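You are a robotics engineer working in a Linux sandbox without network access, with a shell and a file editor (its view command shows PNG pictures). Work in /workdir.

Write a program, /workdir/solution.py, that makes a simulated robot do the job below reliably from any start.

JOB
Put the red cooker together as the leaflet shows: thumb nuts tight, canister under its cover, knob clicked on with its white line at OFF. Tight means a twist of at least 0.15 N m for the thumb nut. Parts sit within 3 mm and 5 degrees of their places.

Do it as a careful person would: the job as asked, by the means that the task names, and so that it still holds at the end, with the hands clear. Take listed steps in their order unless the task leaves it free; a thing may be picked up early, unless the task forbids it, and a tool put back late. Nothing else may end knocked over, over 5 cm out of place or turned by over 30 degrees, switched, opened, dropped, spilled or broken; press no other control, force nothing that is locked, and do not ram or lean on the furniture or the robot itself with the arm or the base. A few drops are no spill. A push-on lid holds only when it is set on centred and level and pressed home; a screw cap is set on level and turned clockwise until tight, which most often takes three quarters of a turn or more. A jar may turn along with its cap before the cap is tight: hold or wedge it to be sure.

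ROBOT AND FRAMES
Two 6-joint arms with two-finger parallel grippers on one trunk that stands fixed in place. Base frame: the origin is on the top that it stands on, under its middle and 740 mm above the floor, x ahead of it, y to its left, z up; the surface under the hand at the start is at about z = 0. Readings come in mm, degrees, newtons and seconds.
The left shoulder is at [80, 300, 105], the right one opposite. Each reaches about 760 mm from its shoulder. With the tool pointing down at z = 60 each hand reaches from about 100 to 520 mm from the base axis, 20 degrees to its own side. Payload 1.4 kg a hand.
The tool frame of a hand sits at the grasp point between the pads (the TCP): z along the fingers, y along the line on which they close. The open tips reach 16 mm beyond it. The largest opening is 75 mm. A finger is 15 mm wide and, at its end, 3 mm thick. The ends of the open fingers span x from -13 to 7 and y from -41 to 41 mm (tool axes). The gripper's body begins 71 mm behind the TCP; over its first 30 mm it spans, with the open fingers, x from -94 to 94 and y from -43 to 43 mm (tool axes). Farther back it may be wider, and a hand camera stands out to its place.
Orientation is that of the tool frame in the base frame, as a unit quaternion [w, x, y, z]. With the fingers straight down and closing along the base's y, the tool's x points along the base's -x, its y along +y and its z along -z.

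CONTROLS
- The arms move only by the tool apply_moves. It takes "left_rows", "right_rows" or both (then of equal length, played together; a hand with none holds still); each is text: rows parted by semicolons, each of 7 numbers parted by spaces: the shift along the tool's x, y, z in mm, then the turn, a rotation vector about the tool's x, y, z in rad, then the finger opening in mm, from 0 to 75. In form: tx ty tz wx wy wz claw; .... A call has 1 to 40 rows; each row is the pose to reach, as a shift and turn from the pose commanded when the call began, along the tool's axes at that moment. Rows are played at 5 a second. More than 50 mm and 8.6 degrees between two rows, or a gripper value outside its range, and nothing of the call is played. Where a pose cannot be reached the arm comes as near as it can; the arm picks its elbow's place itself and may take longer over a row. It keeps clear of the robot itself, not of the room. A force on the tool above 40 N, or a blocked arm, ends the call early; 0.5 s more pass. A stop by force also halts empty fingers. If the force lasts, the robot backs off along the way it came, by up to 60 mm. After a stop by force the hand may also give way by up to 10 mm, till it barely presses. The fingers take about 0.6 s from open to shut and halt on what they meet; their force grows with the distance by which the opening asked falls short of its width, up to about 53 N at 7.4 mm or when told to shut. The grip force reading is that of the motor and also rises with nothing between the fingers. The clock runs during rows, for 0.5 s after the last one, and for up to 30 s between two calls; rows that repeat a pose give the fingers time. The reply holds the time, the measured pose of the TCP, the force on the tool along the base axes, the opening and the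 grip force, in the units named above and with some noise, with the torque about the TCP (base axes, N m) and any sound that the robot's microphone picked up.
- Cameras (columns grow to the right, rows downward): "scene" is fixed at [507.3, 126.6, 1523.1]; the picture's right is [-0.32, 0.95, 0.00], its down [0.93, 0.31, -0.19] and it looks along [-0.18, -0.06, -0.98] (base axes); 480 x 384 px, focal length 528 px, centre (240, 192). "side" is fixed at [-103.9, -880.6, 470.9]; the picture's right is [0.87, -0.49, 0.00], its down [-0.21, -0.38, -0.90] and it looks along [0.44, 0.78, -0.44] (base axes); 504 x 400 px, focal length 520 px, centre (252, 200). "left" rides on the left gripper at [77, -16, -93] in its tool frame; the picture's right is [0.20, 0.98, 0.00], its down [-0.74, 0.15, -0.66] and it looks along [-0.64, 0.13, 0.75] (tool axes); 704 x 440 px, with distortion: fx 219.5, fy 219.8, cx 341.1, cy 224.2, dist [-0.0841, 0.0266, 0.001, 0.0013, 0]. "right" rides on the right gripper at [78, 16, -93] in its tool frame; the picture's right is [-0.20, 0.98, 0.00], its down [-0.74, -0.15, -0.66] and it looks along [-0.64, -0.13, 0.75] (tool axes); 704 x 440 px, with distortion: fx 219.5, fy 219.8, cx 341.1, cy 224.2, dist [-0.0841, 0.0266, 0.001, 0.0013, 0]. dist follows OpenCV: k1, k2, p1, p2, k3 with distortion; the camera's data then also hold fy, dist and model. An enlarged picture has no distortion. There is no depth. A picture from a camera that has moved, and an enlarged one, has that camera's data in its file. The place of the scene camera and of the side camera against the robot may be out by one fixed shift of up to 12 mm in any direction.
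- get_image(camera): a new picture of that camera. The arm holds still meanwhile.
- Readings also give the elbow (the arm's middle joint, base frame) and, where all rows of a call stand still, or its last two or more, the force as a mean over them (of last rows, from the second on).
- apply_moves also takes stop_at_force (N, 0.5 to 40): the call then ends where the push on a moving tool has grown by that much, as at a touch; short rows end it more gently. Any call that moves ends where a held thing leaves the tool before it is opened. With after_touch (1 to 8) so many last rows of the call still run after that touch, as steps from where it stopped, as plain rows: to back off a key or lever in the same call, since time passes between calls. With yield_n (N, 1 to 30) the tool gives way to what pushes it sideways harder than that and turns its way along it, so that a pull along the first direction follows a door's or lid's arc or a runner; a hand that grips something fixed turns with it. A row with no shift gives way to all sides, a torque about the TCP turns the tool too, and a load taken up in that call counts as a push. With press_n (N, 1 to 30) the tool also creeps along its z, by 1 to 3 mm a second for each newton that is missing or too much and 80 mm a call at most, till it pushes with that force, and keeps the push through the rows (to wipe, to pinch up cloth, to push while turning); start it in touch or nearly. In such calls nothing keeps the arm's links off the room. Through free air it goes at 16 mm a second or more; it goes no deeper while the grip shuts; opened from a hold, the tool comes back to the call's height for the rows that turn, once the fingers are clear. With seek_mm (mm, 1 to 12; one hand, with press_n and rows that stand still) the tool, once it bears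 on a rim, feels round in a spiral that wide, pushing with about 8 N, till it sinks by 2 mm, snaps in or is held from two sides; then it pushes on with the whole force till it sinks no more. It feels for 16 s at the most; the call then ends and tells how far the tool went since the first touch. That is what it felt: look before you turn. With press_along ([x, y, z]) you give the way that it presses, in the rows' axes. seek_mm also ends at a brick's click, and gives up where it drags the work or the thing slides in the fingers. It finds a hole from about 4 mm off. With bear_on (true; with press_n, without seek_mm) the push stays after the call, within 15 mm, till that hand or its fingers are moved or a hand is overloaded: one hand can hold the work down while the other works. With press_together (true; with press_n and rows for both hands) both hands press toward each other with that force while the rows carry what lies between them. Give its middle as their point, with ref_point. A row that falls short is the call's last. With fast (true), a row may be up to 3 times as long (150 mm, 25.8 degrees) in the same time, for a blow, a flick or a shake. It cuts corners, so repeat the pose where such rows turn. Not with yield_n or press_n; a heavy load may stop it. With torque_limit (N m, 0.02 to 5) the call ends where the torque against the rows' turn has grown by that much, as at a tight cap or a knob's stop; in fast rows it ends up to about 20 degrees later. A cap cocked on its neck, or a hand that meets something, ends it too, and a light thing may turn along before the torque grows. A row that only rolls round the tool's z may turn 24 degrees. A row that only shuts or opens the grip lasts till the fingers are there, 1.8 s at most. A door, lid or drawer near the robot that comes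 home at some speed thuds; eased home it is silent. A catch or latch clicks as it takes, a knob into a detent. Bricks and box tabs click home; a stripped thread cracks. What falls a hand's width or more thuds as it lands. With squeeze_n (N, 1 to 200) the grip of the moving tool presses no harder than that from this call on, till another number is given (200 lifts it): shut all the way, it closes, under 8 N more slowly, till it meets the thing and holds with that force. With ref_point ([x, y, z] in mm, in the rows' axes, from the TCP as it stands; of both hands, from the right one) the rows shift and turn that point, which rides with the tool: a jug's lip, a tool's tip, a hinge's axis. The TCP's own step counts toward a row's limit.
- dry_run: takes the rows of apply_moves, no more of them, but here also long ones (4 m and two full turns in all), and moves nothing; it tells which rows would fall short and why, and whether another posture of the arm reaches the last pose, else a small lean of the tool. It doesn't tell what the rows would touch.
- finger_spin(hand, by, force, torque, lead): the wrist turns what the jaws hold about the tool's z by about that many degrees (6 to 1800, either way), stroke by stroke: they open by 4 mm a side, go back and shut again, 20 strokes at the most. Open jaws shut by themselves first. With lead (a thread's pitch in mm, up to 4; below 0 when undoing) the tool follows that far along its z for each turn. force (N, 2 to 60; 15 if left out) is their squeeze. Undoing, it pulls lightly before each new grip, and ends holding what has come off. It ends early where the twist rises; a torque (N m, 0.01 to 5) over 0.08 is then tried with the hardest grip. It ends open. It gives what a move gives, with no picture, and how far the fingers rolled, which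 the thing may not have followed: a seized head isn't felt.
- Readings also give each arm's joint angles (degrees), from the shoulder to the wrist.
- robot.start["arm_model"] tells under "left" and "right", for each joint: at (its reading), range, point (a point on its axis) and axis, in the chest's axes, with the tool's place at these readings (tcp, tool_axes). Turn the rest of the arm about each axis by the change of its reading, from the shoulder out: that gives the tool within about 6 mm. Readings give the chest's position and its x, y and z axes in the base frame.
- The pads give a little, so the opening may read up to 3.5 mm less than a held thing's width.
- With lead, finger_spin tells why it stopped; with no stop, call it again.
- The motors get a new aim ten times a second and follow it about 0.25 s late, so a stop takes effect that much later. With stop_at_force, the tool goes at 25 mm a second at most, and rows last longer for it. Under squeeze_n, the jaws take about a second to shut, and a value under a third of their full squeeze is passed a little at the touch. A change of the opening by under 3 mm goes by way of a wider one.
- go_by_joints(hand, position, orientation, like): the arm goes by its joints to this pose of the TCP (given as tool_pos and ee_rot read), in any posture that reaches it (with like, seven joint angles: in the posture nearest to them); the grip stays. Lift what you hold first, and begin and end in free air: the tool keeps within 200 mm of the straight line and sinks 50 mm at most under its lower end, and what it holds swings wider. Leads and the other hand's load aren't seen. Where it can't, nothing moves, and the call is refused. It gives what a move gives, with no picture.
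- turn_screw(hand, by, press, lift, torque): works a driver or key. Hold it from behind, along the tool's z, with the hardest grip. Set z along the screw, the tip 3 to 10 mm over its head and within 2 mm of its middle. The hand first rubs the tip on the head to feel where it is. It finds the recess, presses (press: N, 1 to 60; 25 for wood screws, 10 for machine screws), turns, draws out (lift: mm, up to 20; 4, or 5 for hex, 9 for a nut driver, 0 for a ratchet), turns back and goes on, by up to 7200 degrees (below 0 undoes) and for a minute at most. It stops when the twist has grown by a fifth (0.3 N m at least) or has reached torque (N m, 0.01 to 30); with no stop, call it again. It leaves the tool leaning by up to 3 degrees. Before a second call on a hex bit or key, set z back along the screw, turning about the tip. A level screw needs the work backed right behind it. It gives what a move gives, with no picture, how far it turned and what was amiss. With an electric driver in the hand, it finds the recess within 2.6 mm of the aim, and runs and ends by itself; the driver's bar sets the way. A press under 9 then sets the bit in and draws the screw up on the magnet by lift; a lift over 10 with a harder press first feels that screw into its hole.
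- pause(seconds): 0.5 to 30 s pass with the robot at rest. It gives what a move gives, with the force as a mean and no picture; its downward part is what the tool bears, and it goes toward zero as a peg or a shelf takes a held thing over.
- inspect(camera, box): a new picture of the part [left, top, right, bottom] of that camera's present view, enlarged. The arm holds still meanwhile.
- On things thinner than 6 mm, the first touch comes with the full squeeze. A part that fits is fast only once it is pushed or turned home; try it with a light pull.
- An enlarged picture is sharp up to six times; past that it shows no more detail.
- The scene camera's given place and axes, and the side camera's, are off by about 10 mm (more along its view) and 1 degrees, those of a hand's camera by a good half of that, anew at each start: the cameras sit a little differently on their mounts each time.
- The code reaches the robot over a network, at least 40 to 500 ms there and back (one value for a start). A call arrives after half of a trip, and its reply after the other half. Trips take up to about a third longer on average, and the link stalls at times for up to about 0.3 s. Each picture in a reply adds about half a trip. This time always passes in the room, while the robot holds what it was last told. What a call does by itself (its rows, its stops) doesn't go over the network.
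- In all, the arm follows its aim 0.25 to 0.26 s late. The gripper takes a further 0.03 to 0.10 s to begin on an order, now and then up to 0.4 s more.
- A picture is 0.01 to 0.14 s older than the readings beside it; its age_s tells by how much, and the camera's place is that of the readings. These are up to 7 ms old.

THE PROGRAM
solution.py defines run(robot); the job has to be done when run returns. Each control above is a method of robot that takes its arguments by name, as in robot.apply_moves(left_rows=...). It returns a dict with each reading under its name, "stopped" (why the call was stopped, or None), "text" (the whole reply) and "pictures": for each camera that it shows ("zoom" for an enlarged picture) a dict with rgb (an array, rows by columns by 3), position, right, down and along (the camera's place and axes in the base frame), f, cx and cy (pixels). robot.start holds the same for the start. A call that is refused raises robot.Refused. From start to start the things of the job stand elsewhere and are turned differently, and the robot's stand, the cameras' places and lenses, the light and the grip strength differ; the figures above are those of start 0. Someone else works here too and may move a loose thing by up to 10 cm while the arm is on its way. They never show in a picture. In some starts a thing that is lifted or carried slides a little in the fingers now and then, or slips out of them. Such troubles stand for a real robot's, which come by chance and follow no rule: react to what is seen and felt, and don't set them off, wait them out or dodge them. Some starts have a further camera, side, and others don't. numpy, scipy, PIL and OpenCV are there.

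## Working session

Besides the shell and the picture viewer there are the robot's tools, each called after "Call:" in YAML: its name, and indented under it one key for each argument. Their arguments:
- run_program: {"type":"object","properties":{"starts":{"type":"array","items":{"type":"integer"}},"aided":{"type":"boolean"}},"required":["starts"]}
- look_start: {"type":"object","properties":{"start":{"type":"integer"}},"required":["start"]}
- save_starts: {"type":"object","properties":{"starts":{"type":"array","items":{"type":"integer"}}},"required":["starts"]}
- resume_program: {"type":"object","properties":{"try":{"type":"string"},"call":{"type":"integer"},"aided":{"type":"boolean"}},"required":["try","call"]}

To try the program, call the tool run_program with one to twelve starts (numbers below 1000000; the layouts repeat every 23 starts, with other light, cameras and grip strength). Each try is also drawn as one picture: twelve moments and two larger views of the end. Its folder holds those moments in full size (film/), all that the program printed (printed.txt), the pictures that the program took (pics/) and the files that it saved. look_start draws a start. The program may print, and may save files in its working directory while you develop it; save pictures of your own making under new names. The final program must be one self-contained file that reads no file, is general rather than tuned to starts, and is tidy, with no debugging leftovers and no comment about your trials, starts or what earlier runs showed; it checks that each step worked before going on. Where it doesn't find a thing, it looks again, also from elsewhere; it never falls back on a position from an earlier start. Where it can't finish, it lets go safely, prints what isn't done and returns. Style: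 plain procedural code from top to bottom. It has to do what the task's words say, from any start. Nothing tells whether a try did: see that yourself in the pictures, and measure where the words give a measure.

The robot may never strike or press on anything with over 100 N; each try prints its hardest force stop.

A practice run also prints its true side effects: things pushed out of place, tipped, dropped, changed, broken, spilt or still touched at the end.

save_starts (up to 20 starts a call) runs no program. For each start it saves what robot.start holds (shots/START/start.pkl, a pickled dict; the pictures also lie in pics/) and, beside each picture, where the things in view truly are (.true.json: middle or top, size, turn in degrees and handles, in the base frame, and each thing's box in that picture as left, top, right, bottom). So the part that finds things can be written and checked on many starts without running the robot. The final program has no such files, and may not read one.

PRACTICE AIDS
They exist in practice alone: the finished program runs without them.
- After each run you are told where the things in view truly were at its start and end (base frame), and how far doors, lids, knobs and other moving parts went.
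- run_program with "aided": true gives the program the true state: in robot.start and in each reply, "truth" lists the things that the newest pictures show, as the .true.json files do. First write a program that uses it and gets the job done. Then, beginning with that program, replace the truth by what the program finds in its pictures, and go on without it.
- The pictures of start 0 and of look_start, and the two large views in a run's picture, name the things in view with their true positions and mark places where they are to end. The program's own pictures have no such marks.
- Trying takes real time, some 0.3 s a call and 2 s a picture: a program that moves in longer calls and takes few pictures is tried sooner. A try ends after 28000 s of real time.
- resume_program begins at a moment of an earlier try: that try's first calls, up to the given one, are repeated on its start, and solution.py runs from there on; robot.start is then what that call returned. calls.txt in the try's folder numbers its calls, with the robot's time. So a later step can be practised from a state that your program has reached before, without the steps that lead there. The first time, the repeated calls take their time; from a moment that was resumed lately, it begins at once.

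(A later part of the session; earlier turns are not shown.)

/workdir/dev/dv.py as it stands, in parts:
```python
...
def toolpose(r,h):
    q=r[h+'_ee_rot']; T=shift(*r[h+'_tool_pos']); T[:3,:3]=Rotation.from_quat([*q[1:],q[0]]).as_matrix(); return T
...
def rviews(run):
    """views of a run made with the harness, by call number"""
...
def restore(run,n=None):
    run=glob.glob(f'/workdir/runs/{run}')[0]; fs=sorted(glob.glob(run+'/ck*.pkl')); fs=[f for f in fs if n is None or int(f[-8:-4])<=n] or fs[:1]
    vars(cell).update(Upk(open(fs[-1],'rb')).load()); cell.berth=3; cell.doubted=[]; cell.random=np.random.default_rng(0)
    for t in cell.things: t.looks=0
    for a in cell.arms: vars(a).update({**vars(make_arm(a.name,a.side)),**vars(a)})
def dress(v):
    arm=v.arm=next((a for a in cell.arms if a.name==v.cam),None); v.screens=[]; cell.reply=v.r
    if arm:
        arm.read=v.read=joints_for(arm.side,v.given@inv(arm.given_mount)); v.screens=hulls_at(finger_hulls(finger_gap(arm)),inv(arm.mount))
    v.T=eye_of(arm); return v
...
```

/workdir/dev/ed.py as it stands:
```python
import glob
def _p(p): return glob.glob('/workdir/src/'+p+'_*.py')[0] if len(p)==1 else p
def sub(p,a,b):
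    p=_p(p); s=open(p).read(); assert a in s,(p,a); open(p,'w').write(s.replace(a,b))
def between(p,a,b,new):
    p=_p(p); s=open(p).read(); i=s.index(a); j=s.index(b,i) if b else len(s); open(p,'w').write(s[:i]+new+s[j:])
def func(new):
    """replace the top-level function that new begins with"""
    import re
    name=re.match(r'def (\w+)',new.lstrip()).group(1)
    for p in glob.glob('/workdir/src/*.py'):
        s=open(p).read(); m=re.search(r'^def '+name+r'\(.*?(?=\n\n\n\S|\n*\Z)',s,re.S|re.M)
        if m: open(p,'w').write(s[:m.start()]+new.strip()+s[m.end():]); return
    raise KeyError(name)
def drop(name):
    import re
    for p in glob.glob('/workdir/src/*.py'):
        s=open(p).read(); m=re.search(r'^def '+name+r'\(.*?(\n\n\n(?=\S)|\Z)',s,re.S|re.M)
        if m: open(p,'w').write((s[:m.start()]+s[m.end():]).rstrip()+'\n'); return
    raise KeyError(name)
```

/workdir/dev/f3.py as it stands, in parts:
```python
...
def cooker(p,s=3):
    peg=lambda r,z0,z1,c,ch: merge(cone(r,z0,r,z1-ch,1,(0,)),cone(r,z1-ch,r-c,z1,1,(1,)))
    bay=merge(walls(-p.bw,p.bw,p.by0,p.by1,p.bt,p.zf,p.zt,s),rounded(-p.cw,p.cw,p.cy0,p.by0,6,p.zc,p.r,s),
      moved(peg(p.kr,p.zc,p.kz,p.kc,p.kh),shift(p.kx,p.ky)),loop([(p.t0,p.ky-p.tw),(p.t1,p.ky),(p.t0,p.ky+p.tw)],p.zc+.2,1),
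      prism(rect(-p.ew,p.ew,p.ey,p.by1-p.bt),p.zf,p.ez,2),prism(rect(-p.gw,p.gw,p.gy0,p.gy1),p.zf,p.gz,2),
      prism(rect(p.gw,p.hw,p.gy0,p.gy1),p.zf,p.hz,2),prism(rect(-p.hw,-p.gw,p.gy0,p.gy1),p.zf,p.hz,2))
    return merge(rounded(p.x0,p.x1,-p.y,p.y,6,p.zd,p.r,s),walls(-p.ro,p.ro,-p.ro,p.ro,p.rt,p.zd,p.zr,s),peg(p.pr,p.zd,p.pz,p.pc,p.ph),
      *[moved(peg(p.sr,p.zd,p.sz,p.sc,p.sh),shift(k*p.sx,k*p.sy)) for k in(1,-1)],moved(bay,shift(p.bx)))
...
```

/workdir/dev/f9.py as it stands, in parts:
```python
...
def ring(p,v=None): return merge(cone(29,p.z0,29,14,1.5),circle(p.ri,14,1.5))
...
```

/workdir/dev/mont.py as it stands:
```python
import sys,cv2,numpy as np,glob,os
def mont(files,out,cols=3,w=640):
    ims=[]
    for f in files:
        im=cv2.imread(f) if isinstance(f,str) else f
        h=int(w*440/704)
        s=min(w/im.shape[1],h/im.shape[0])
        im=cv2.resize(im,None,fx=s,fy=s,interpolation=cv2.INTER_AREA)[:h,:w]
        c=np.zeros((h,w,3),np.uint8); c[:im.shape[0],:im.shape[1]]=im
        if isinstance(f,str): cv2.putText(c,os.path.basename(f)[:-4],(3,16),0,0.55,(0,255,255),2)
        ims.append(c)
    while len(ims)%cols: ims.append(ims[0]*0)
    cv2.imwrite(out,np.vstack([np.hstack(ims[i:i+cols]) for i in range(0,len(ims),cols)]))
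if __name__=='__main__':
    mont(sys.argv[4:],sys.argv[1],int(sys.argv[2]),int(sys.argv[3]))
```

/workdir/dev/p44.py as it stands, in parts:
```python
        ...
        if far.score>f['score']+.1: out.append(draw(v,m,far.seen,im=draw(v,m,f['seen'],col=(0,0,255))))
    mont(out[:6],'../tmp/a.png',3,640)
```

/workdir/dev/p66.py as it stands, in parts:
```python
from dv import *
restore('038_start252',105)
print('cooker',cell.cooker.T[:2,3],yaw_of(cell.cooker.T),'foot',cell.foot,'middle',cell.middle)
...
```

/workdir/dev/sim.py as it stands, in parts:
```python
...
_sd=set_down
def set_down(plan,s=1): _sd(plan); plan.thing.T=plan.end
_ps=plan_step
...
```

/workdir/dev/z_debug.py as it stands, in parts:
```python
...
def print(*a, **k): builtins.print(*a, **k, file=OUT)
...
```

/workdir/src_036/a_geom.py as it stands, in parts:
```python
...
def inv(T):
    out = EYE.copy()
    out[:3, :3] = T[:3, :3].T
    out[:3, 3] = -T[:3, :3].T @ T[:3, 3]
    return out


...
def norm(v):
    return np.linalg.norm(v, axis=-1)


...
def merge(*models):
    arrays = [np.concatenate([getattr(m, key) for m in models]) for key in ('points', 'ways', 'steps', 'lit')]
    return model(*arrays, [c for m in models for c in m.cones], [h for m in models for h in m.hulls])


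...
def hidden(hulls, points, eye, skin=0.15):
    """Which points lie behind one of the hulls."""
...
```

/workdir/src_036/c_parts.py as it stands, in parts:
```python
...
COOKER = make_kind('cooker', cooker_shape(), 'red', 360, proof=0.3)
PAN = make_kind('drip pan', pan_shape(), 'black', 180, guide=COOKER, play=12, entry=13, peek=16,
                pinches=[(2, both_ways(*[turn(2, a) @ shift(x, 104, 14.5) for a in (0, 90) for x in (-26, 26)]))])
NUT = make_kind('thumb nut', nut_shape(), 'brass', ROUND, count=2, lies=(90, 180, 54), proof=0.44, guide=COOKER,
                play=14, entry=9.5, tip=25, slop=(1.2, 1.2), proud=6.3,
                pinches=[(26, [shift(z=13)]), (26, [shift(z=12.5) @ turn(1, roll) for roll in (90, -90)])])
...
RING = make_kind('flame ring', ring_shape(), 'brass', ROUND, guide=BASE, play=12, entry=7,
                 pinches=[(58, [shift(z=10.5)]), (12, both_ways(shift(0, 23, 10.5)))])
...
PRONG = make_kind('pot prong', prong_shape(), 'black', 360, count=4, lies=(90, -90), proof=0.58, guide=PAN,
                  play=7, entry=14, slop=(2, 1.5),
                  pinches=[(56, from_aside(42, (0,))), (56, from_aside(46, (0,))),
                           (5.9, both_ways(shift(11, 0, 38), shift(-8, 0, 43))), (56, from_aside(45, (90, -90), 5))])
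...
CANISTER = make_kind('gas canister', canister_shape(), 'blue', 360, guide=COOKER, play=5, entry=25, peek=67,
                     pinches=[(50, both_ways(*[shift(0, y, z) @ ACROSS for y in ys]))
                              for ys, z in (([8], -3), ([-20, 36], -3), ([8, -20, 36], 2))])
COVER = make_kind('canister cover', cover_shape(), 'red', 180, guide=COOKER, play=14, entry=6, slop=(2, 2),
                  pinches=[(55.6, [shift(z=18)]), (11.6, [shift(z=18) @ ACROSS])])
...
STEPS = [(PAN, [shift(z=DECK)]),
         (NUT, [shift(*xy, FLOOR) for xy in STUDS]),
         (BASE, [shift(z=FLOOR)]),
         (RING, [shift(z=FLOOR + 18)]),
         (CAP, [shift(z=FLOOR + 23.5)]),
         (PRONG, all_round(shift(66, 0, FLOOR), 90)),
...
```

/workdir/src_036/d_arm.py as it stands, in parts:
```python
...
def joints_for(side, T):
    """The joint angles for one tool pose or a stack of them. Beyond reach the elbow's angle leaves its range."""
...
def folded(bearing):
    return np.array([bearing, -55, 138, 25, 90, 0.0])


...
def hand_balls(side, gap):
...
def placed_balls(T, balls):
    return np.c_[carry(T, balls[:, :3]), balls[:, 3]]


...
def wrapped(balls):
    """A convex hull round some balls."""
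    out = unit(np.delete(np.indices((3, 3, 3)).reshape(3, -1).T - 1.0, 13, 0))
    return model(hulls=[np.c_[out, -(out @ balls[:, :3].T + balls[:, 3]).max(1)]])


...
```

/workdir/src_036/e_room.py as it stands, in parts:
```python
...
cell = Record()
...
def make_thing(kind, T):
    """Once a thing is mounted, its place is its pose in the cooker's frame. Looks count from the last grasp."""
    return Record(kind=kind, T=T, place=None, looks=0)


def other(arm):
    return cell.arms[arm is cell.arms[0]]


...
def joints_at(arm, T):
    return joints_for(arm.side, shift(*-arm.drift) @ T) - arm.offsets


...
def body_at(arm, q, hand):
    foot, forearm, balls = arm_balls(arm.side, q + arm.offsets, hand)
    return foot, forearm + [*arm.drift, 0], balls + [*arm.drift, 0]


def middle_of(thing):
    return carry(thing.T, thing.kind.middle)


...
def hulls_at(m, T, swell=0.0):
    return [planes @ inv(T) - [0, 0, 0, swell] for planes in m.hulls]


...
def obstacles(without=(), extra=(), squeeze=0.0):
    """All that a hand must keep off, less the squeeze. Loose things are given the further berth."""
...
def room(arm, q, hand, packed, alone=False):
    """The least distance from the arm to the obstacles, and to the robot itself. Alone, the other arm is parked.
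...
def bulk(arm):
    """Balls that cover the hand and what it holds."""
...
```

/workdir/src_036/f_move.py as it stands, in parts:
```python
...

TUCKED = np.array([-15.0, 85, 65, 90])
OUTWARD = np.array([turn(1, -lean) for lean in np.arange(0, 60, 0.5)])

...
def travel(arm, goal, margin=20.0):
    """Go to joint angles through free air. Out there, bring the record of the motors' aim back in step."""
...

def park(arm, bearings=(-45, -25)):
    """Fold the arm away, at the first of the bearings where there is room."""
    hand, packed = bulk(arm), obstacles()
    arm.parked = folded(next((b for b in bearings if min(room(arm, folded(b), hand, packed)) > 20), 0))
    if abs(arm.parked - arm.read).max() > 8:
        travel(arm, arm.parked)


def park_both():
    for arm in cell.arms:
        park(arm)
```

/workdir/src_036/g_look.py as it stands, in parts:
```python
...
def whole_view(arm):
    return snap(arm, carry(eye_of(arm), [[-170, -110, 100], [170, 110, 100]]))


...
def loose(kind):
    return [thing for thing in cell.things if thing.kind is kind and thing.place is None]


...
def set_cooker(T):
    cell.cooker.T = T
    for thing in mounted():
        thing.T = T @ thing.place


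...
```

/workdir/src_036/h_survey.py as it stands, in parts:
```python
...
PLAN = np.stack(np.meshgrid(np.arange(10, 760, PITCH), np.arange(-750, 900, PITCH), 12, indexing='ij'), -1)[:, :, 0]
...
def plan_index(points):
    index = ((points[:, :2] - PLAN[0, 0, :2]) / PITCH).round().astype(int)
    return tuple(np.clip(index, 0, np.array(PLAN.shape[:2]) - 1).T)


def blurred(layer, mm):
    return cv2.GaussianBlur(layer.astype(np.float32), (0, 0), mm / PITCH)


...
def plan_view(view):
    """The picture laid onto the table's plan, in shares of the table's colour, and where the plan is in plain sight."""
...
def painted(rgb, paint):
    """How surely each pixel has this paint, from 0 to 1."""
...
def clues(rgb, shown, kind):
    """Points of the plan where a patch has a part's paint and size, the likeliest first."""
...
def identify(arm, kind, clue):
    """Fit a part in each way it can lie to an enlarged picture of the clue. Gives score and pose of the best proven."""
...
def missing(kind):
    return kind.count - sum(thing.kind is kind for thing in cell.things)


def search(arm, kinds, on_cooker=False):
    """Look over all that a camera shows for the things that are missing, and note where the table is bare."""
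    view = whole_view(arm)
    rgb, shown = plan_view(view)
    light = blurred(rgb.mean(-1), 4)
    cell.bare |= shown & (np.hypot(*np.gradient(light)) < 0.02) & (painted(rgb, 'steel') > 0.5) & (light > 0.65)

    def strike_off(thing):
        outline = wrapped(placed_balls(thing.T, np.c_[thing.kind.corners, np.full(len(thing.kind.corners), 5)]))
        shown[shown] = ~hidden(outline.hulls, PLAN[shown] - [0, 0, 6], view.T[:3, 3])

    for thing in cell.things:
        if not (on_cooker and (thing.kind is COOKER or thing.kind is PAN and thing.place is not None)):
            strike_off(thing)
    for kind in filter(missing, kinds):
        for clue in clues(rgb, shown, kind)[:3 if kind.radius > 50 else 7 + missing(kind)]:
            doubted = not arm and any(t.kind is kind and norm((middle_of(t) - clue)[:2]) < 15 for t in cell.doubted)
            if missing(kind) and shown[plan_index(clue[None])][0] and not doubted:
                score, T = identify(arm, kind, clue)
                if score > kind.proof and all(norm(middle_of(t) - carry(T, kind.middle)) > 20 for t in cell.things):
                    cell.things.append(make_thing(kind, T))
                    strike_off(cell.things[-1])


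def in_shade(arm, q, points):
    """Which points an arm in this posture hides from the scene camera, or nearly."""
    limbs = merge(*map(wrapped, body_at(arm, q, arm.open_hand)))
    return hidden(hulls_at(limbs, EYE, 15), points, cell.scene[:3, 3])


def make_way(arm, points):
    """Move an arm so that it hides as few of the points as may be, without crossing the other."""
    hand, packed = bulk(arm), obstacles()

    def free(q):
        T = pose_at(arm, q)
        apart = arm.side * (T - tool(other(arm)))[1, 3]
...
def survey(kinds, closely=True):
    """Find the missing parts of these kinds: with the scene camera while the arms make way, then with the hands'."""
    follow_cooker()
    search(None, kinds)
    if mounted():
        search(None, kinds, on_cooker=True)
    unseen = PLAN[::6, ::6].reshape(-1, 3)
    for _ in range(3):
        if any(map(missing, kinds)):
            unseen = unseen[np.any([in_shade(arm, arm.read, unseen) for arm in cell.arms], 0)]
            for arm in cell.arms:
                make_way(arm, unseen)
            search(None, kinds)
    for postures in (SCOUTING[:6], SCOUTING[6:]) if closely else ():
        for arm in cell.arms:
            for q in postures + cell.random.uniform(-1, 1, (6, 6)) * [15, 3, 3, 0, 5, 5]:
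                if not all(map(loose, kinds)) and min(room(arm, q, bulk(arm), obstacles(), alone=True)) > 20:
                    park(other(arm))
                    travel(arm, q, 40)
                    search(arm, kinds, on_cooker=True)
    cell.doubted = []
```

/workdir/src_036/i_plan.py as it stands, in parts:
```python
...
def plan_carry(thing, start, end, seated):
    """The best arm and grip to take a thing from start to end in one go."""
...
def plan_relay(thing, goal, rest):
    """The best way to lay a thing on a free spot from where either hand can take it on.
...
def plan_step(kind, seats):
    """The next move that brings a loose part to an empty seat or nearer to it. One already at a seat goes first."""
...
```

```bash
cd /workdir; cat src/g_look.py; tail -40 runs/037_start252/calls.txt | cut -c1-160
```

```text
# ---------------------------------------------------------------- looking

def eye_of(arm):
    """The true pose of a hand's camera or, with no arm, of the scene camera."""
    return tool(arm) @ arm.mount if arm else cell.scene


def eye_for(view):
    """Where a picture was taken from, by what is known now."""
    return pose_at(view.arm, view.read) @ view.arm.mount if view.arm else cell.scene


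def picture_of(arm, box):
    """An enlarged picture, with the camera's true pose and with the pieces of the robot that screen its view."""
    reply = call('inspect', camera=arm.name if arm else 'scene', box=[int(v) for v in box])
    view = make_view(reply['pictures']['zoom'])
    if arm:
        arm.read = view.read = joints_for(arm.side, view.T @ inv(arm.given_mount))
        view.screens = hulls_at(finger_hulls(finger_gap(arm)), inv(arm.mount))
    else:
        limbs = [balls for a in cell.arms for balls in body_at(a, a.read, hand_balls(a.side, a.gap))]
        view.screens = hulls_at(merge(*map(wrapped, limbs)), inv(cell.scene))
    view.arm, view.T = arm, eye_of(arm)
    return view


def snap(arm, points, border=0.0):
    """A picture that takes in the points and a border of so many mm round them. A stretched arm first comes to rest."""
    if arm and arm.swaying:
        ask('pause', seconds=2)
        arm.swaying = False
    lens = cell.lenses[arm.name if arm else 'scene']
    size = np.array(lens['rgb'].shape[1::-1])
    seen = carry(inv(eye_of(arm)), points)
    rays = np.concatenate([(seen[:, :2] + b) / np.maximum(seen[:, 2:], 20) for b in (border, -border)])
    rays = np.clip(rays, [-1.7, -1.1], [1.7, 0.55 if arm else 1.1])
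    k1, k2 = lens.get('dist', np.zeros(2))[:2]
    square = (rays ** 2).sum(1, keepdims=True)
    pixels = np.clip([lens['cx'], lens['cy']] + lens['f'] * rays * (1 + k1 * square + k2 * square ** 2), 0, size)
    half = size / 2 * max((np.ptp(pixels, axis=0) / size).max(), 0.2)
    middle = np.clip((pixels.min(0) + pixels.max(0)) / 2, half, size - half)
    return picture_of(arm, np.r_[middle - half, middle + half])


def whole_view(arm):
    return snap(arm, carry(eye_of(arm), [[-170, -110, 100], [170, 110, 100]]))


def blockers_in(view, things=()):
    hulls = list(view.screens)
    for thing in things:
        held = view.arm and view.arm.held is thing
        hulls += hulls_at(thing.kind.shape, inv(view.arm.mount) @ view.arm.grip if held else inv(view.T) @ thing.T, 1.0)
    return hulls


def sight(view, m, guesses, reach, trust, behind=(), keep=5):
    """Fit a model within reach mm of any of the guesses. Gives its best pose, how well that matches, and how firmly."""
    blockers = blockers_in(view, behind)
    guesses = [inv(view.T) @ T for T in guesses]
    pixels = min(reach * view.f / max(carry(guesses[0], m.points.mean(0))[2], 100), 130)
    starts = [(score, T, guess) for guess in guesses for score, T in slide(view, m, guess, pixels, blockers, 2)]
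    starts = sorted(starts, key=lambda start: -start[0])[:keep] + [(0, guesses[0], guesses[0])]
    fits = []
    for _, T, guess in starts:
        T, firmness = refine(view, m, T, (14, 9, 5, 3, 2) if pixels > 20 else (7, 4, 3, 2), blockers, guess, trust)
        score, length = match(view, m, T, blockers)
        fits.append(Record(score=score, length=length, T=view.T @ T, seen=T, firmness=firmness))
    return max(fits, key=lambda fit: fit.score)


def showing(kind, T):
    """A part's model at rest. An upright prong has its foot hidden in a socket."""
    return portion(kind.shape, lambda points: points[:, 2] > PRONG.entry) if on_edge(kind, T) else kind.shape


def by_holes(view, T, behind=()):
    """The pan's pose, or that pose after a quarter turn if its two holes show there."""
    holes = portion(PAN.shape, lambda points: abs(points[:, :2]).min(1) > 50)
    holes = portion(holes, lambda points: abs(points[:, :2]).max(1) < 70)
    here, across = [sight(view, holes, [T @ D], 2, stiffness(1, 0.3), behind, keep=1).score for D in (EYE, ACROSS)]
    return T @ ACROSS if across > max(here + 0.1, 0.35) else T


def over_cooker(point):
    return cell.cooker and (abs(carry(inv(cell.cooker.T), point) - COOKER.middle)[:2] < [158, 120]).all()


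def mounted():
    return [thing for thing in cell.things if thing.place is not None]


def loose(kind):
    return [thing for thing in cell.things if thing.kind is kind and thing.place is None]


def holder_of(kind, seat):
    return next((thing for thing in mounted() if thing.kind is kind and norm((thing.place - seat)[:3, 3]) < 20), None)


def assembly():
    return merge(COOKER.shape, *[moved(thing.kind.shape, thing.place) for thing in mounted()])


def set_cooker(T):
    cell.cooker.T = T
    for thing in mounted():
        thing.T = T @ thing.place


# ---------------------------------------------------------------- calibration

def find_fingers(arm):
    """Work out where the camera sits on the hand from how it sees the fingers."""
    m = finger_edges(finger_gap(arm))
    view = snap(arm, carry(tool(arm), m.points), 12)
    view.screens = []
    guesses = [view.T @ shift(z=depth) @ inv(arm.mount) for depth in range(-18, 19, 3)]
    return sight(view, m, guesses, 14, stiffness(6, 0.4), keep=8)


def weigh(fit, mm, degrees):
    """The square root of a fit's information matrix, allowing for a further error of so many mm and degrees."""
    spread = np.linalg.inv(fit.firmness + stiffness(50, 10)) + np.linalg.inv(stiffness(mm, degrees))
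    return np.linalg.cholesky(np.linalg.inv(spread)).T


def adjust(sightings):
    """Find the cooker's pose, the arms' errors and the cameras' poses that agree best with the sightings."""
    first = cell.cooker.T
    spread = np.r_[100, 100, 20, 12, 12, 20, [0.02] * 3, np.tile(np.repeat([0.8, 3, 4, 0.4, 0.004], 3), 2)]
    roots = [weigh(fit, 1, 0.3) if view.arm else weigh(fit, (2, 2, 6), (3, 3, 0.3)) for view, fit in sightings]

    def misses(x, weights):
        v = x * spread
        set_cooker(shift(*first[:2, 3] + v[:2]) @ turn(2, yaw_of(first) + v[2]))
        cell.scene = cell.given_scene @ from_twist(v[3:9])
        for arm, own in zip(cell.arms, (v[9:24], v[24:])):
            arm.offsets, arm.mount = own[:6], from_twist(own[9:]) @ arm.seen_mount
            arm.drift = own[6:9] + (links(arm.side, READY)[-1] - links(arm.side, READY + arm.offsets)[-1])[:3, 3]
        return np.concatenate([x] + [weight * root @ to_twist(inv(eye_for(view) @ fit.seen) @ cell.cooker.T)
                                     for (view, fit), root, weight in zip(sightings, roots, weights)])

    x, even = np.zeros(len(spread)), np.ones(len(sightings))
    weights = even
    for _ in range(4):
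        x = least_squares(misses, x, method='lm', ftol=1e-3, args=(weights,)).x
        weights = 1 / np.hypot(1, norm(misses(x, even)[len(x):].reshape(-1, 6)) / 4)


def lookouts(arm, points, count):
    """Postures, as unlike each other as can be, from which a hand's camera sees most of the points."""
    packed, hand, screen = obstacles(), bulk(arm), hulls_at(finger_hulls(75), inv(arm.mount))
    x, y = points.mean(0)[:2] - [60, 300 * arm.side]
    bearing = -arm.side * np.degrees(np.arctan2(y, x))
    found, bounds = [], ([bearing - 25, -25, 35, 45, 70, -100], [bearing + 25, 55, 115, 83, 110, 100])
    for q in cell.random.uniform(*bounds, (4000, 6)):
        T = pose_at(arm, q)
        if 150 < T[2, 3] < 260 and T[2, 2] < -0.6:
            seen = carry(inv(T @ arm.mount), points)
            inside = (abs(seen[:, 0]) < 1.2 * seen[:, 2]) & (abs(seen[:, 1] + 0.25 * seen[:, 2]) < 0.7 * seen[:, 2])
            share = np.mean(inside & ~hidden(screen, seen, np.zeros(3)))
            if share > 0.3 and leeway(q).min() > 3 and min(np.subtract(room(arm, q, hand, packed), [50, 20])) > 0:
                found.append((share - norm(seen).mean() / 1500, q))
    found = np.array([q for _, q in sorted(found, key=lambda f: -f[0])[:8 * count]])
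    chosen = list(found[:1])
    while 0 < len(chosen) < min(count, len(found)):
        chosen.append(found[norm((found[:, None] - chosen) * [1, 1, 1, 1, 2, 0.4]).min(1).argmax()])
    return chosen


def round_the_cooker(arm, count):
    """Postures from which a hand's camera sees the cooker."""
    postures = lookouts(arm, carry(cell.cooker.T, COOKER.shape.points[::10]), count)
    if len(postures) < 2:
        raise Setback(f'the {arm.name} hand camera gets no view of the cooker')
    return postures


def calibrate_mount(arm):
    """Look at the fingers against several backgrounds until two views agree."""
    fits = []
    for q in round_the_cooker(arm, 5):
        travel(arm, q, 40)
        fits.append(find_fingers(arm))
        best = max(fits, key=lambda fit: fit.score)
        if sum(norm(fit.seen[:3, 3] - best.seen[:3, 3]) < 1.2 for fit in fits) > 1:
            break
    arm.mount = arm.seen_mount = inv(best.seen)


def calibrate(arm, sightings):
    """Learn the arm's errors from views of the cooker, searching less widely as the views come to agree."""
    calibrate_mount(arm)
    views = []
    for q in round_the_cooker(arm, 7):
        travel(arm, q, 40)
        ask('pause', seconds=0.5)
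        views.append(snap(arm, carry(cell.cooker.T, COOKER.corners), 30))
    fits, doubt, centre = [Record(score=0.0)] * len(views), 1.0, shift(*COOKER.middle)
    for _ in range(7):
        for k, view in enumerate(views):
            view.T = eye_for(view)
            swings = cell.random.normal(0, doubt, (int(50 * doubt), 6)) * [15, 15, 12, 0.05, 0.05, 0.05]
            guesses = [cell.cooker.T @ centre @ from_twist(v) @ inv(centre) for v in (np.zeros(6), *swings)]
            fit = sight(view, COOKER.shape, guesses, 45 * doubt, stiffness(30, 6))
            fit = sight(view, COOKER.shape, [fit.T], 4, stiffness(10, 2), keep=1)
            fits[k], view.slopes = max(fits[k], fit, key=lambda f: f.score), {}
        least = max(0.42, (0.75 + 0.15 * doubt) * sorted(fit.score for fit in fits)[-2])
        good = [(view, fit) for view, fit in zip(views, fits) if fit.score > least]
        adjust(sightings + good)
        doubt *= 0.35 if len(good) > 1 else 1
        if doubt < 0.1:
            return sightings + good
    raise Setback(f'the {arm.name} hand camera does not make out the cooker')
936 2311.1 s apply_moves
937 2313.7 s pause
938 2313.7 s inspect
939 2317.6 s pause
940 2319.0 s apply_moves
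941 2321.6 s apply_moves
942 2323.0 s apply_moves
943 2325.6 s apply_moves
944 2326.8 s apply_moves
945 2331.3 s apply_moves
946 2331.3 s inspect
947 2336.9 s inspect
948 2337.8 s inspect
949 2339.7 s inspect
950 2342.4 s inspect
951 2356.0 s apply_moves
952 2358.6 s pause
953 2358.7 s inspect
954 2365.7 s pause
955 2367.1 s apply_moves
956 2369.7 s apply_moves
957 2371.1 s apply_moves
958 2373.7 s apply_moves
959 2374.9 s apply_moves
960 2379.6 s apply_moves
961 2379.6 s inspect
962 2383.6 s inspect
963 2384.4 s inspect
964 2386.0 s inspect
965 2387.8 s inspect
966 2401.4 s apply_moves
967 2404.0 s pause
968 2404.0 s inspect
969 2407.7 s pause
970 2409.1 s apply_moves
971 2411.7 s apply_moves
972 2413.1 s apply_moves
973 2415.7 s apply_moves
974 2416.9 s apply_moves
975 2422.3 s apply_moves
```

```bash
cd /workdir/dev; cat > p67.py <<'E'
from dv import *
L,V=rviews('038_start252')
ks=[k for k in V if 75<=k<=91]
print([(k,V[k].cam) for k in ks])
ims=[cv2.putText(cv2.resize(V[k].rgb[...,::-1],(400,320)),str(k),(5,20),0,.7,(0,255,255),2) for k in ks][-12:]
w=[k for k in V if V[k].cam=='scene' and V[k].f<1500][-3:]
print(w)
ims+= [cv2.putText(cv2.resize(V[k].rgb[...,::-1],(400,320)),str(k),(5,20),0,.7,(0,255,255),2) for k in w]
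ims+=[ims[0]*0]*(-len(ims)%5)
cv2.imwrite('../tmp/a.png',np.vstack([np.hstack(ims[i:i+5]) for i in range(0,len(ims),5)]))
E
python3 p67.py; sed -n 100,140p ../runs/038_start252/dev.txt | cut -c1-100
```

```text
[(75, 'scene'), (76, 'scene'), (77, 'scene'), (78, 'scene'), (79, 'scene'), (80, 'scene'), (81, 'scene'), (82, 'scene'), (83, 'scene'), (84, 'scene'), (85, 'scene'), (86, 'scene'), (87, 'scene'), (88, 'scene'), (89, 'scene'), (90, 'scene'), (91, 'scene')]
[67, 68, 102]
[66]   follow_cooker 0.39 d [-5.55  0.22 -0.27] a [ 1.07  0.08 20.24] sd [0.47 0.58 0.91]
[68]   identify 0.77 d [-44.     4.44 -22.56] a [ 0.06  0.35 16.38] sd [2.25 1.34 3.59]
[68]   by_holes 0.62 d [-0.06 -0.07 -0.05] a [ 0.01 -0.01 -0.  ] sd [0.83 0.81 0.92]
[68]   by_holes 0.00 d [0. 0. 0.] a [-0.  0.  0.] sd [1. 1. 1.]
[69]   identify 0.88 d [  5.82  -0.21 -13.4 ] a [ 0.56  0.65 90.  ] sd [0.32 1.52 3.27]
[70]   identify 0.71 d [  1.55  -0.69 -21.75] a [ -0.13   0.15 -89.84] sd [0.68 2.25 4.08]
[71]   identify 0.12 d [-7.85 -3.36 -0.03] a [2.22 7.7  5.07] sd [3.61 1.92 5.76]
[72]   identify 0.13 d [-7.24 -2.04  0.82] a [ 5.56 17.79 -4.02] sd [5.49 2.34 5.55]
[73]   identify 0.90 d [ 15.65 -17.85  -0.11] a [-2.98 -0.93 -0.05] sd [1.1  3.74 5.82]
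[74]   identify 0.16 d [ -6.74 -25.82  -0.23] a [-1.93 -4.1   2.44] sd [1.67 1.76 5.49]
[75]   identify 0.81 d [-2.6  -0.25 -0.52] a [-0.35 -0.78  4.23] sd [2.02 1.19 4.48]
[75]   identify 0.50 d [-2.52  0.06  0.28] a [ -10.27   18.26 -115.17] sd [1.83 4.05 4.17]
[75]   identify 0.48 d [ 0.47 -1.55 -0.82] a [-0.05 -0.18  0.49] sd [2.01 0.95 4.33]
[75]   identify 0.52 d [-0.31 -1.68 -1.26] a [  -5.02    2.45 -108.78] sd [1.52 3.35 4.31]
[76]   identify 0.79 d [-1.3   1.81 -0.52] a [ 0.17 -0.97 -5.94] sd [2.2  1.14 4.49]
[76]   identify 0.51 d [-0.91  1.44 -0.04] a [ -10.04   17.33 -118.49] sd [1.82 4.12 4.16]
[76]   identify 0.49 d [ 1.83 -0.09 -1.14] a [ 1.36  0.45 73.72] sd [0.71 2.44 4.3 ]
[76]   identify 0.53 d [-0.65  1.39 -0.95] a [  -6.5    12.13 -118.93] sd [1.5  4.2  4.25]
[77]   identify 0.21 d [ -5.61 -10.62   0.71] a [-4.96 -4.06 -0.02] sd [1.83 1.11 5.69]
[78]   identify 0.23 d [-3.67 19.9  -1.74] a [-3.25 -2.78 -0.  ] sd [1.83 0.85 5.08]
[79]   identify 0.10 d [-9.07 -1.2  -0.89] a [ 0.62 -1.51  0.01] sd [3.75 3.9  5.69]
[80]   identify 0.24 d [ -6.3  -24.81   1.62] a [-2.36 -1.46  0.22] sd [1.9  0.85 5.  ]
[81]   identify 0.22 d [ -0.11 -22.9    0.14] a [-1.15 -2.56  3.37] sd [2.07 0.81 5.91]
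[82]   identify 0.16 d [-20.29   2.97  -1.51] a [-1.18  0.3  -0.01] sd [4.05 0.99 5.74]
[83]   identify 0.16 d [-15.9   -9.09  -2.35] a [ 1.7  -4.59 -0.01] sd [2.66 1.13 5.89]
[84]   identify 0.19 d [ 1.05 -1.32  0.09] a [-0.16  3.59 -0.02] sd [2.5  0.93 5.61]
[85]   identify 0.34 d [14.47 14.75 -0.06] a [-0.03  0.09  0.48] sd [2.76 1.9  6.7 ]
[85]   identify 0.28 d [ 9.53 -9.7   0.56] a [   0.01   -1.32 -179.38] sd [1.96 1.23 6.6 ]
[85]   identify 0.27 d [-14.1   -9.96  -0.22] a [-0.82 -0.03 -0.19] sd [1.99 1.2  6.61]
[86]   identify 0.82 d [19.89 -4.92 -1.43] a [  0.71  -0.1  179.93] sd [2.51 1.08 6.41]
[86]   identify 0.34 d [ 6.25 19.14 -0.99] a [  0.15   0.57 178.32] sd [1.87 0.5  6.24]
[86]   identify 0.29 d [ 2.42 23.47 -0.29] a [-0.03  0.11 -7.39] sd [1.89 0.36 5.98]
[87]   identify 0.80 d [16.81 -2.5  -1.13] a [  -0.66    0.12 -179.9 ] sd [2.55 0.88 6.45]
[87]   identify 0.39 d [ 2.31 15.94 -0.12] a [  0.39   0.51 179.59] sd [1.82 0.32 6.09]
[87]   identify 0.35 d [ 2.71 25.03 -2.08] a [  -0.26   -0.21 -179.73] sd [1.69 0.39 5.79]
[88]   identify 0.80 d [19.36 -0.2  -0.31] a [  -0.67   -0.33 -179.44] sd [2.59 0.75 6.48]
[88]   identify 0.36 d [ 4.91 17.83 -0.75] a [  -0.33   -0.15 -177.8 ] sd [1.78 0.25 5.97]
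[88]   identify 0.34 d [  5.82 -20.26  -1.89] a [  -0.26   -0.17 -179.26] sd [1.72 0.41 5.89]
[89]   identify 0.30 d [ 12.05 -13.48   0.3 ] a [-0.06 -0.12 88.86] sd [4.78 4.58 6.44]
[89]   identify 0.17 d [-3.47  4.65  0.06] a [ 0.08 -0.14 88.82] sd [4.53 4.34 6.32]
[89]   identify 0.18 d [24.29  4.95  2.35] a [ 0.07 -0.01  1.  ] sd [4.6  4.47 6.4 ]
```

View /workdir/tmp/a.png

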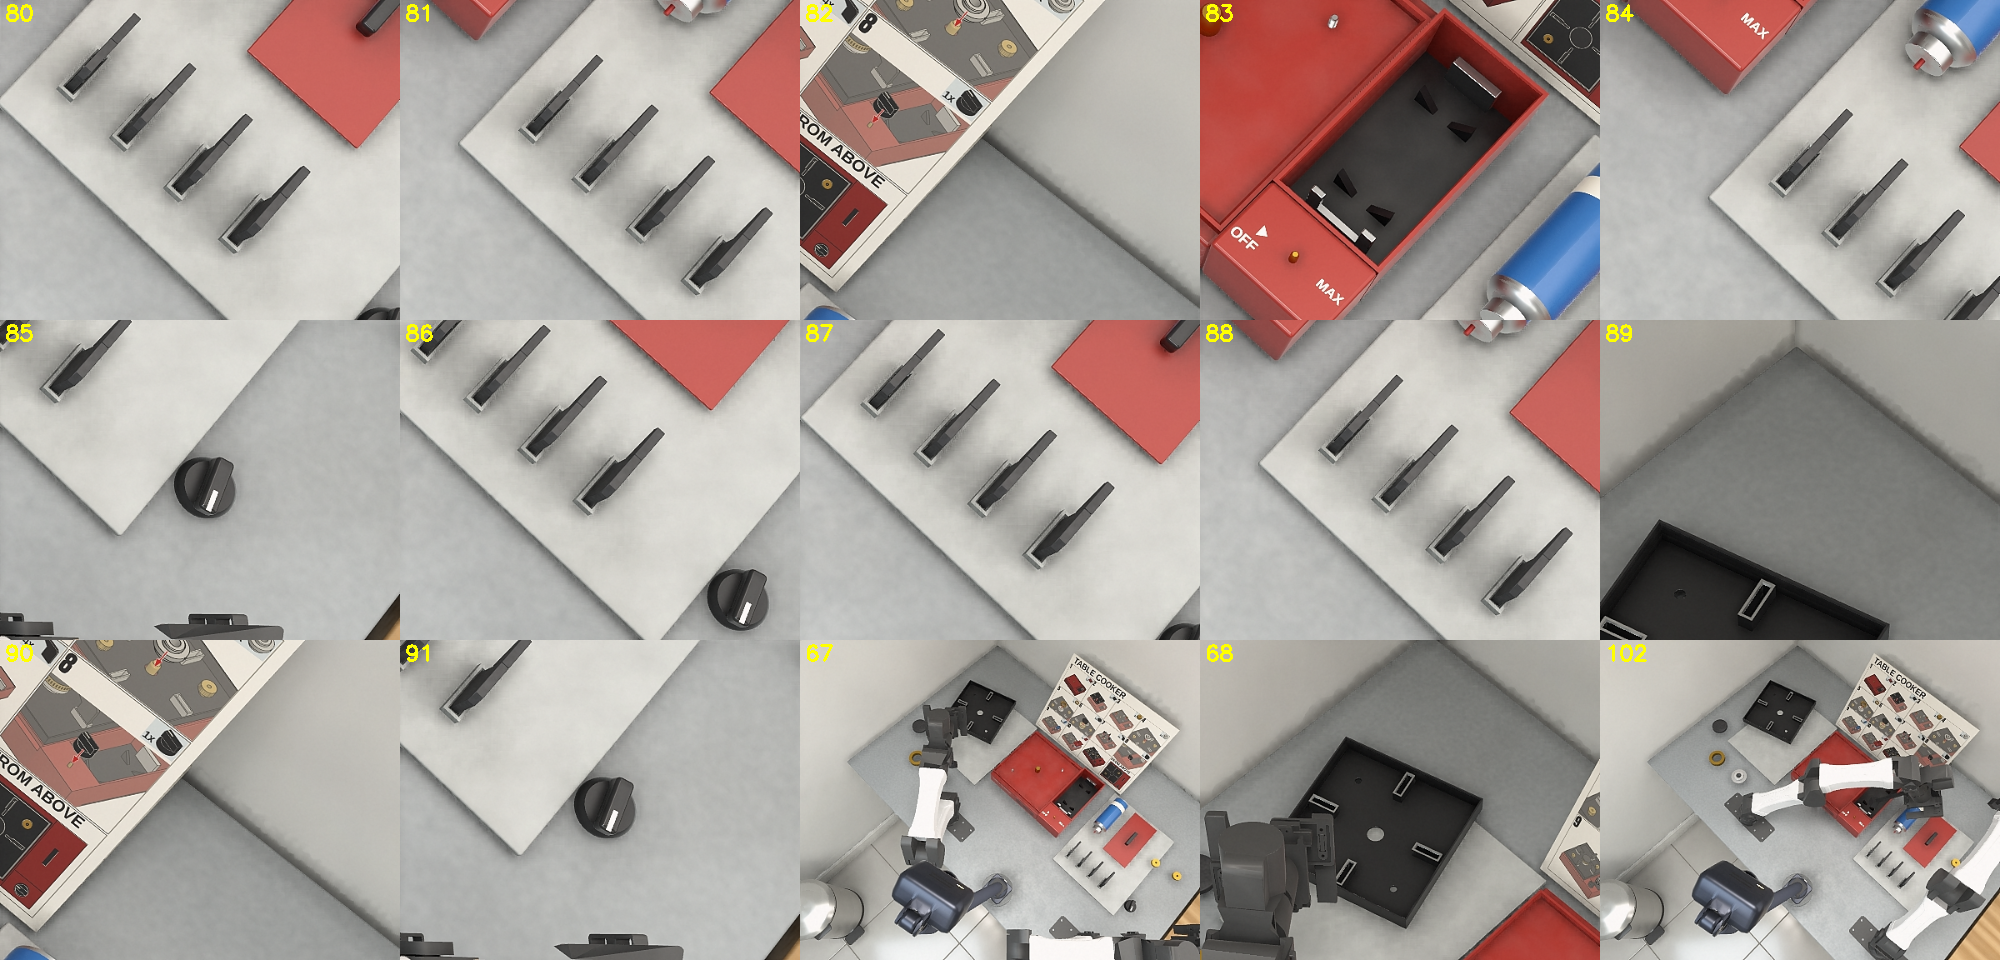

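```bash
cd /workdir/dev; cat > e1.py <<'E'
from ed import *
func('''
def search(arm, kinds, on_cooker=False):
    """Look over all that a camera shows for the things that are missing, and note where the table is bare.

    A weak match counts only if no clear one turns up. The scene camera is not believed where a hand's found nothing.
    """
    view = whole_view(arm)
    rgb, shown = plan_view(view)
    light = blurred(rgb.mean(-1), 4)
    cell.bare |= shown & (np.hypot(*np.gradient(light)) < 0.02) & (painted(rgb, 'steel') > 0.5) & (light > 0.65)

    def strike_off(thing):
        outline = wrapped(placed_balls(thing.T, np.c_[thing.kind.corners, np.full(len(thing.kind.corners), 5)]))
        shown[shown] = ~hidden(outline.hulls, PLAN[shown] - [0, 0, 6], view.T[:3, 3])

    def accept(thing):
        known = cell.things + [t for t in cell.doubted if t.kind is thing.kind and not arm]
        if missing(thing.kind) and all(norm(middle_of(t) - middle_of(thing)) > 20 for t in known):
            cell.things.append(thing)
            strike_off(thing)

    for thing in cell.things:
        if not (on_cooker and (thing.kind is COOKER or thing.kind is PAN and thing.place is not None)):
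            strike_off(thing)
    for kind in filter(missing, kinds):
        weak = []
        for clue in clues(rgb, shown, kind)[:3 if kind.radius > 50 else 7 + missing(kind)]:
            if missing(kind) and shown[plan_index(clue[None])][0]:
                score, T = identify(arm, kind, clue)
                if score > kind.proof + 0.08:
                    accept(make_thing(kind, T))
                elif score > kind.proof:
                    weak.append((score, T))
        for _, T in sorted(weak, key=lambda w: -w[0]):
            accept(make_thing(kind, T))
''')
sub('h','''                    search(arm, kinds, on_cooker=True)
    cell.doubted = []''','''                    search(arm, kinds, on_cooker=True)
    if any(map(missing, kinds)):
        cell.doubted = []''')
E
python3 e1.py; cat > p68.py <<'E'
from dv import *
import time
restore('038_start252',105)
L,V=rviews('038_start252')
v=dress(V[67]); 
for a in cell.arms: a.read=joints_for(a.side,toolpose(v.r,a.name))
limbs = [balls for a in cell.arms for balls in body_at(a, a.read, hand_balls(a.side, a.gap))]
v.screens = hulls_at(merge(*map(wrapped, limbs)), inv(cell.scene))
rgb,shown=plan_view(v)
for thing in cell.things:
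    if thing.kind in (COOKER,PAN,COVER,CANISTER,NUT) if False else any(thing.kind is k for k in (COOKER,PAN,COVER,CANISTER,NUT)):
        outline = wrapped(placed_balls(thing.T, np.c_[thing.kind.corners, np.full(len(thing.kind.corners), 5)]))
        shown[shown] = ~hidden(outline.hulls, PLAN[shown] - [0, 0, 6], v.T[:3, 3])
print(clues(rgb,shown,PRONG)[:14])
for run,n in (('038_start221',98),('038_start244',118)):
    restore(run,n)
    for kind,seats in STEPS:
        if kind is RING: break
        Ls=loose(kind)
        for i,s in enumerate(seats): Ls[i].place=s
    set_cooker(cell.cooker.T); ring=loose(RING)[0]; end=cell.cooker.T@seats[0]
    for b in (-45,0,20):
        for a in cell.arms: a.parked=folded(b)
        t=time.time(); p=plan_carry(ring,ring.T,end,True); r=plan_relay(ring,end,RING.rests[0])
        q=joints_at(p.arm,p.start@p.grip)
        print(run,b,'carry',p.arm.name,round(p.cost,1),np.round(room(p.arm,q,hand_balls(1,33),obstacles([ring]),True)),'relay',r.cost<99 and r.arm.name,round(r.cost,1),round(time.time()-t))
E
python3 p68.py
```

```text
[[ 268. -318.   12.]
 [ 265. -216.   12.]
 [ 268. -171.   12.]
 [ 265. -126.   12.]
 [ 697.  690.   12.]
 [ 709.  -90.   12.]
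 [ 265.  -78.   12.]
 [ 214.  660.   12.]
 [ 634.  699.   12.]
 [ 244.  315.   12.]
 [ 421.   27.   12.]
 [ 703.  558.   12.]
 [ 703.  606.   12.]
 [ 490.  702.   12.]]Traceback (most recent call last):
  File "/workdir/dev/p68.py", line 25, in <module>
    q=joints_at(p.arm,p.start@p.grip)
                ^^^^^
AttributeError: 'types.SimpleNamespace' object has no attribute 'arm'
```

```bash
cd /workdir/dev; grep -h "PLAN" ../runs/038_start244/dev.txt ../runs/038_start221/dev.txt | cut -c1-170; cat > p68.py <<'E'
from dv import *
import time
def d(p):
    if p.cost==np.inf: return 'inf'
    q=joints_at(p.arm,p.start@p.grip)
    return p.arm.name,round(p.cost,1),p.width,np.round(room(p.arm,q,hand_balls(p.arm.side,33),obstacles([p.thing]),True)),q.round()
for run,n in (('038_start221',98),('038_start244',118)):
    restore(run,n)
    for kind,seats in STEPS:
        if kind is RING: break
        Ls=loose(kind)
        for i,s in enumerate(seats): Ls[i].place=s
    set_cooker(cell.cooker.T); ring=loose(RING)[0]; end=cell.cooker.T@seats[0]
    for b in (-45,0,20):
        for a in cell.arms: a.parked=folded(b)
        t=time.time(); p=plan_carry(ring,ring.T,end,True); r=plan_relay(ring,end,RING.rests[0])
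        print(run,b,'carry',d(p),'relay',d(r),round(time.time()-t))
E
python3 p68.py
```

```text
[118] PLAN flame ring left cost 5.8 from [ 38.47 169.29   3.53] tilt 0 to [364.13  74.12  81.  ] seated True lean -30 w 12 t=497 cpu=149
[133] PLAN flame ring left cost 8.4 from [ 35.69 164.38   3.38] tilt 0 to [364.13  74.12  81.  ] seated True lean -30 w 12 t=603 cpu=173
[162] PLAN flame ring left cost 0.3 from [158.78 179.86   1.6 ] tilt 1 to [364.13  74.12  81.  ] seated True lean 5 w 58 t=725 cpu=184
[98] PLAN flame ring left cost 5.7 from [ 36.66 166.87   2.73] tilt 0 to [362.59  74.42  81.  ] seated True lean -30 w 12 t=442 cpu=140
[113] PLAN flame ring left cost 8.6 from [ 35.65 165.48   3.68] tilt 0 to [362.59  74.42  81.  ] seated True lean -30 w 12 t=552 cpu=169
[126] PLAN flame ring left cost 11.6 from [ 35.39 165.78   3.33] tilt 0 to [362.59  74.42  81.  ] seated True lean -30 w 12 t=642 cpu=194
[139] PLAN flame ring left cost 14.7 from [ 35.93 165.83   3.46] tilt 0 to [362.59  74.42  81.  ] seated True lean -30 w 12 t=730 cpu=219
[152] PLAN flame ring left cost 17.6 from [ 35.33 165.73   3.43] tilt 0 to [362.59  74.42  81.  ] seated True lean -30 w 12 t=821 cpu=246
[165] PLAN flame ring left cost 20.6 from [ 35.62 165.63   3.56] tilt 0 to [362.59  74.42  81.  ] seated True lean -30 w 12 t=910 cpu=270
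[178] PLAN flame ring left cost 23.6 from [ 35.55 165.7    3.6 ] tilt 0 to [362.59  74.42  81.  ] seated True lean -30 w 12 t=1001 cpu=296
[191] PLAN flame ring left cost 8.1 from [ 35.79 165.62   3.44] tilt 0 to [362.59  74.42  81.  ] seated True lean -30 w 12 t=1093 cpu=318
[204] PLAN flame ring left cost 26.4 from [ 34.22 166.9    3.34] tilt 0 to [362.59  74.42  81.  ] seated True lean -30 w 12 t=1181 cpu=344
[217] PLAN flame ring left cost 11.5 from [ 35.69 165.58   3.34] tilt 0 to [362.59  74.42  81.  ] seated True lean -30 w 12 t=1275 cpu=366
[230] PLAN flame ring left cost 29.3 from [ 34.6  166.97   3.31] tilt 0 to [362.59  74.42  81.  ] seated True lean -30 w 12 t=1353 cpu=388
038_start221 -45 carry inf relay ('left', np.float64(8.0), np.int64(12), array([3., 3.]), array([123.,  11., 130.,  69.,  97., -13.])) 22
038_start221 0 carry inf relay ('right', np.float64(5.1), np.int64(12), array([10.,  4.]), array([ 96.,  29.,  92.,  39., 110.,  54.])) 14
038_start221 20 carry inf relay ('right', np.float64(4.8), np.int64(12), array([10.,  3.]), array([  97.,   36.,   80.,   63.,   86., -107.])) 14
038_start244 -45 carry inf relay ('left', np.float64(8.1), np.int64(12), array([3., 3.]), array([122.,  11., 131.,  69.,  97., -12.])) 20
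038_start244 0 carry inf relay ('right', np.float64(5.5), np.int64(12), array([10.,  1.]), array([ 96.,  29.,  92.,  39., 110.,  52.])) 14
038_start244 20 carry inf relay ('right', np.float64(5.2), np.int64(12), array([11.,  1.]), array([  97.,   36.,   79.,   63.,   86., -108.])) 14
```

```bash
cd /workdir/dev; cat > e2.py <<'E'
from ed import *
between('f','def park(arm, bearings','def park_both','''def plan_parking(arm, bearings):
    """Settle on the first of the bearings at which an arm has room to fold away."""
    hand, packed = bulk(arm), obstacles()
    arm.parked = folded(next((b for b in bearings if min(room(arm, folded(b), hand, packed)) > 20), 0))


def park(arm, bearings=ASIDE):
    plan_parking(arm, bearings)
    if abs(arm.parked - arm.read).max() > 8:
        travel(arm, arm.parked)


''')
sub('f','TUCKED = np.array([-15.0, 85, 65, 90])\n','ASIDE, AHEAD = (-45, -25), (0,)  # bearings at which to park\nTUCKED = np.array([-15.0, 85, 65, 90])\n')
s=open('/workdir/src/i_plan.py').read()
open('/workdir/src/i_plan.py','w').write(s.rstrip()+'''


def plan_move(kind, seats):
    """The next move with the idle arm parked aside or, if its elbow is in the way there, parked facing ahead."""
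    plan = plan_step(kind, seats)
    plan.bearings = ASIDE
    if plan.cost > 6:
        for arm in cell.arms:
            plan_parking(arm, AHEAD)
        rival = plan_step(kind, seats)
        if rival.cost < plan.cost - 1:
            plan, rival.bearings = rival, AHEAD
    return plan
''')
E
grep -n "parked" ../src/*.py; grep -n "AHEAD\|ASIDE" ../src/*.py
```

```text
../src/e_room.py:20:                  swaying=False, in_step=False, parked=folded(-45), failures=[], open_hand=hand_balls(side, 75),
../src/e_room.py:103:    """The least distance from the arm to the obstacles, and to the robot itself. Alone, the other arm is parked.
../src/e_room.py:109:    mate_balls = np.concatenate(body_at(mate, mate.parked if alone else mate.read, mate.open_hand[::2]))
../src/f_move.py:213:    arm.parked = folded(next((b for b in bearings if min(room(arm, folded(b), hand, packed)) > 20), 0))
../src/f_move.py:214:    if abs(arm.parked - arm.read).max() > 8:
../src/f_move.py:215:        travel(arm, arm.parked)
```

```bash
cd /workdir/dev; python3 - <<'E'
s=open('e2.py').read()
i=s.index('def plan_move')
s=s[:i]+'''def plan_move(kind, seats):
    """The next move, with the idle arm parked aside or, if its elbow is in the way there, facing ahead."""
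    best = Record(cost=np.inf)
    for bearings in ASIDE, AHEAD:
        if best.cost > 6:
            for arm in cell.arms:
                plan_parking(arm, bearings)
            plan = plan_step(kind, seats)
            if plan.cost < best.cost - 1:
                best, plan.bearings = plan, bearings
    return best
\'\'\')
sub('j','plan = plan_step(kind, seats)','plan = plan_move(kind, seats)')
sub('j','    park(other(arm))\\n    arm.gap = wide_gap','    park(other(arm), plan.bearings)\\n    arm.gap = wide_gap')
'''
open('e2.py','w').write(s)
E
python3 e2.py; (ONLY="ring" timeout 250 python3 sim.py 0 14 > ../tmp/s0.txt 2>&1; ONLY="ring" timeout 100 python3 sim.py 1 14 >> ../tmp/s0.txt 2>&1 ) & (ONLY="ring" timeout 100 python3 sim.py 2 14 > ../tmp/s1.txt 2>&1;  ONLY="nut" timeout 200 python3 sim.py 2 2 >> ../tmp/s1.txt 2>&1); wait; cat ../tmp/s0.txt ../tmp/s1.txt
```

```text
14 47s ~ring:L8/-30 ~ring:R6/30 ring:L0/10
Traceback (most recent call last):
  File "/workdir/dev/sim.py", line 62, in <module>
    if only and kind.name.split()[-1] not in only or not do_step(kind,seats):
                                                         ~~~~~~~^^^^^^^^^^^^
  File "/workdir/src/j_job.py", line 492, in do_step
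    clear_hands()
    ~~~~~~~~~~~^^
  File "/workdir/src/j_job.py", line 480, in clear_hands
    stow(arm)
    ~~~~^^^^^
  File "/workdir/src/j_job.py", line 464, in stow
    set_down(plan, by_sight=False)
    ~~~~~~~~^^^^^^^^^^^^^^^^^^^^^^
TypeError: set_down() got an unexpected keyword argument 'by_sight'
14 21s ~ring:L4/10 ring:L0/10
2 71s nut:R0/15 s150 ~nut:R11/-55 ~nut:R11/-55 nut:L0/5 s150
```

```bash
cd /workdir/dev; sed -i 's/def set_down(plan,s=1)/def set_down(plan,by_sight=1)/' sim.py; (for s in 1 3 4; do ONLY="ring" timeout 150 python3 sim.py $s 14; done > ../tmp/s0.txt 2>&1 ) & (for s in 5 6 7; do ONLY="ring" timeout 150 python3 sim.py $s 14; done > ../tmp/s1.txt 2>&1); wait; cat ../tmp/s0.txt ../tmp/s1.txt
```

```text
14 21s ~ring:L5/-15 <<the left arm has no clear way @set_down/travel/route>> ring:L0/10
14 20s ~ring:L4/10 ring:L0/10
14 47s ~ring:L8/-30 ~ring:R6/30 <<the right arm has no clear way @set_down/travel/route>> ring:R0/20
14 19s ~ring:L6/-20 <<the left arm has no clear way @set_down/travel/route>> ring:L0/10
14 35s ~ring:L7/-25 ~ring:L7/-25 ring:L0/10
14 21s ~ring:L4/-5 ring:L0/10
```

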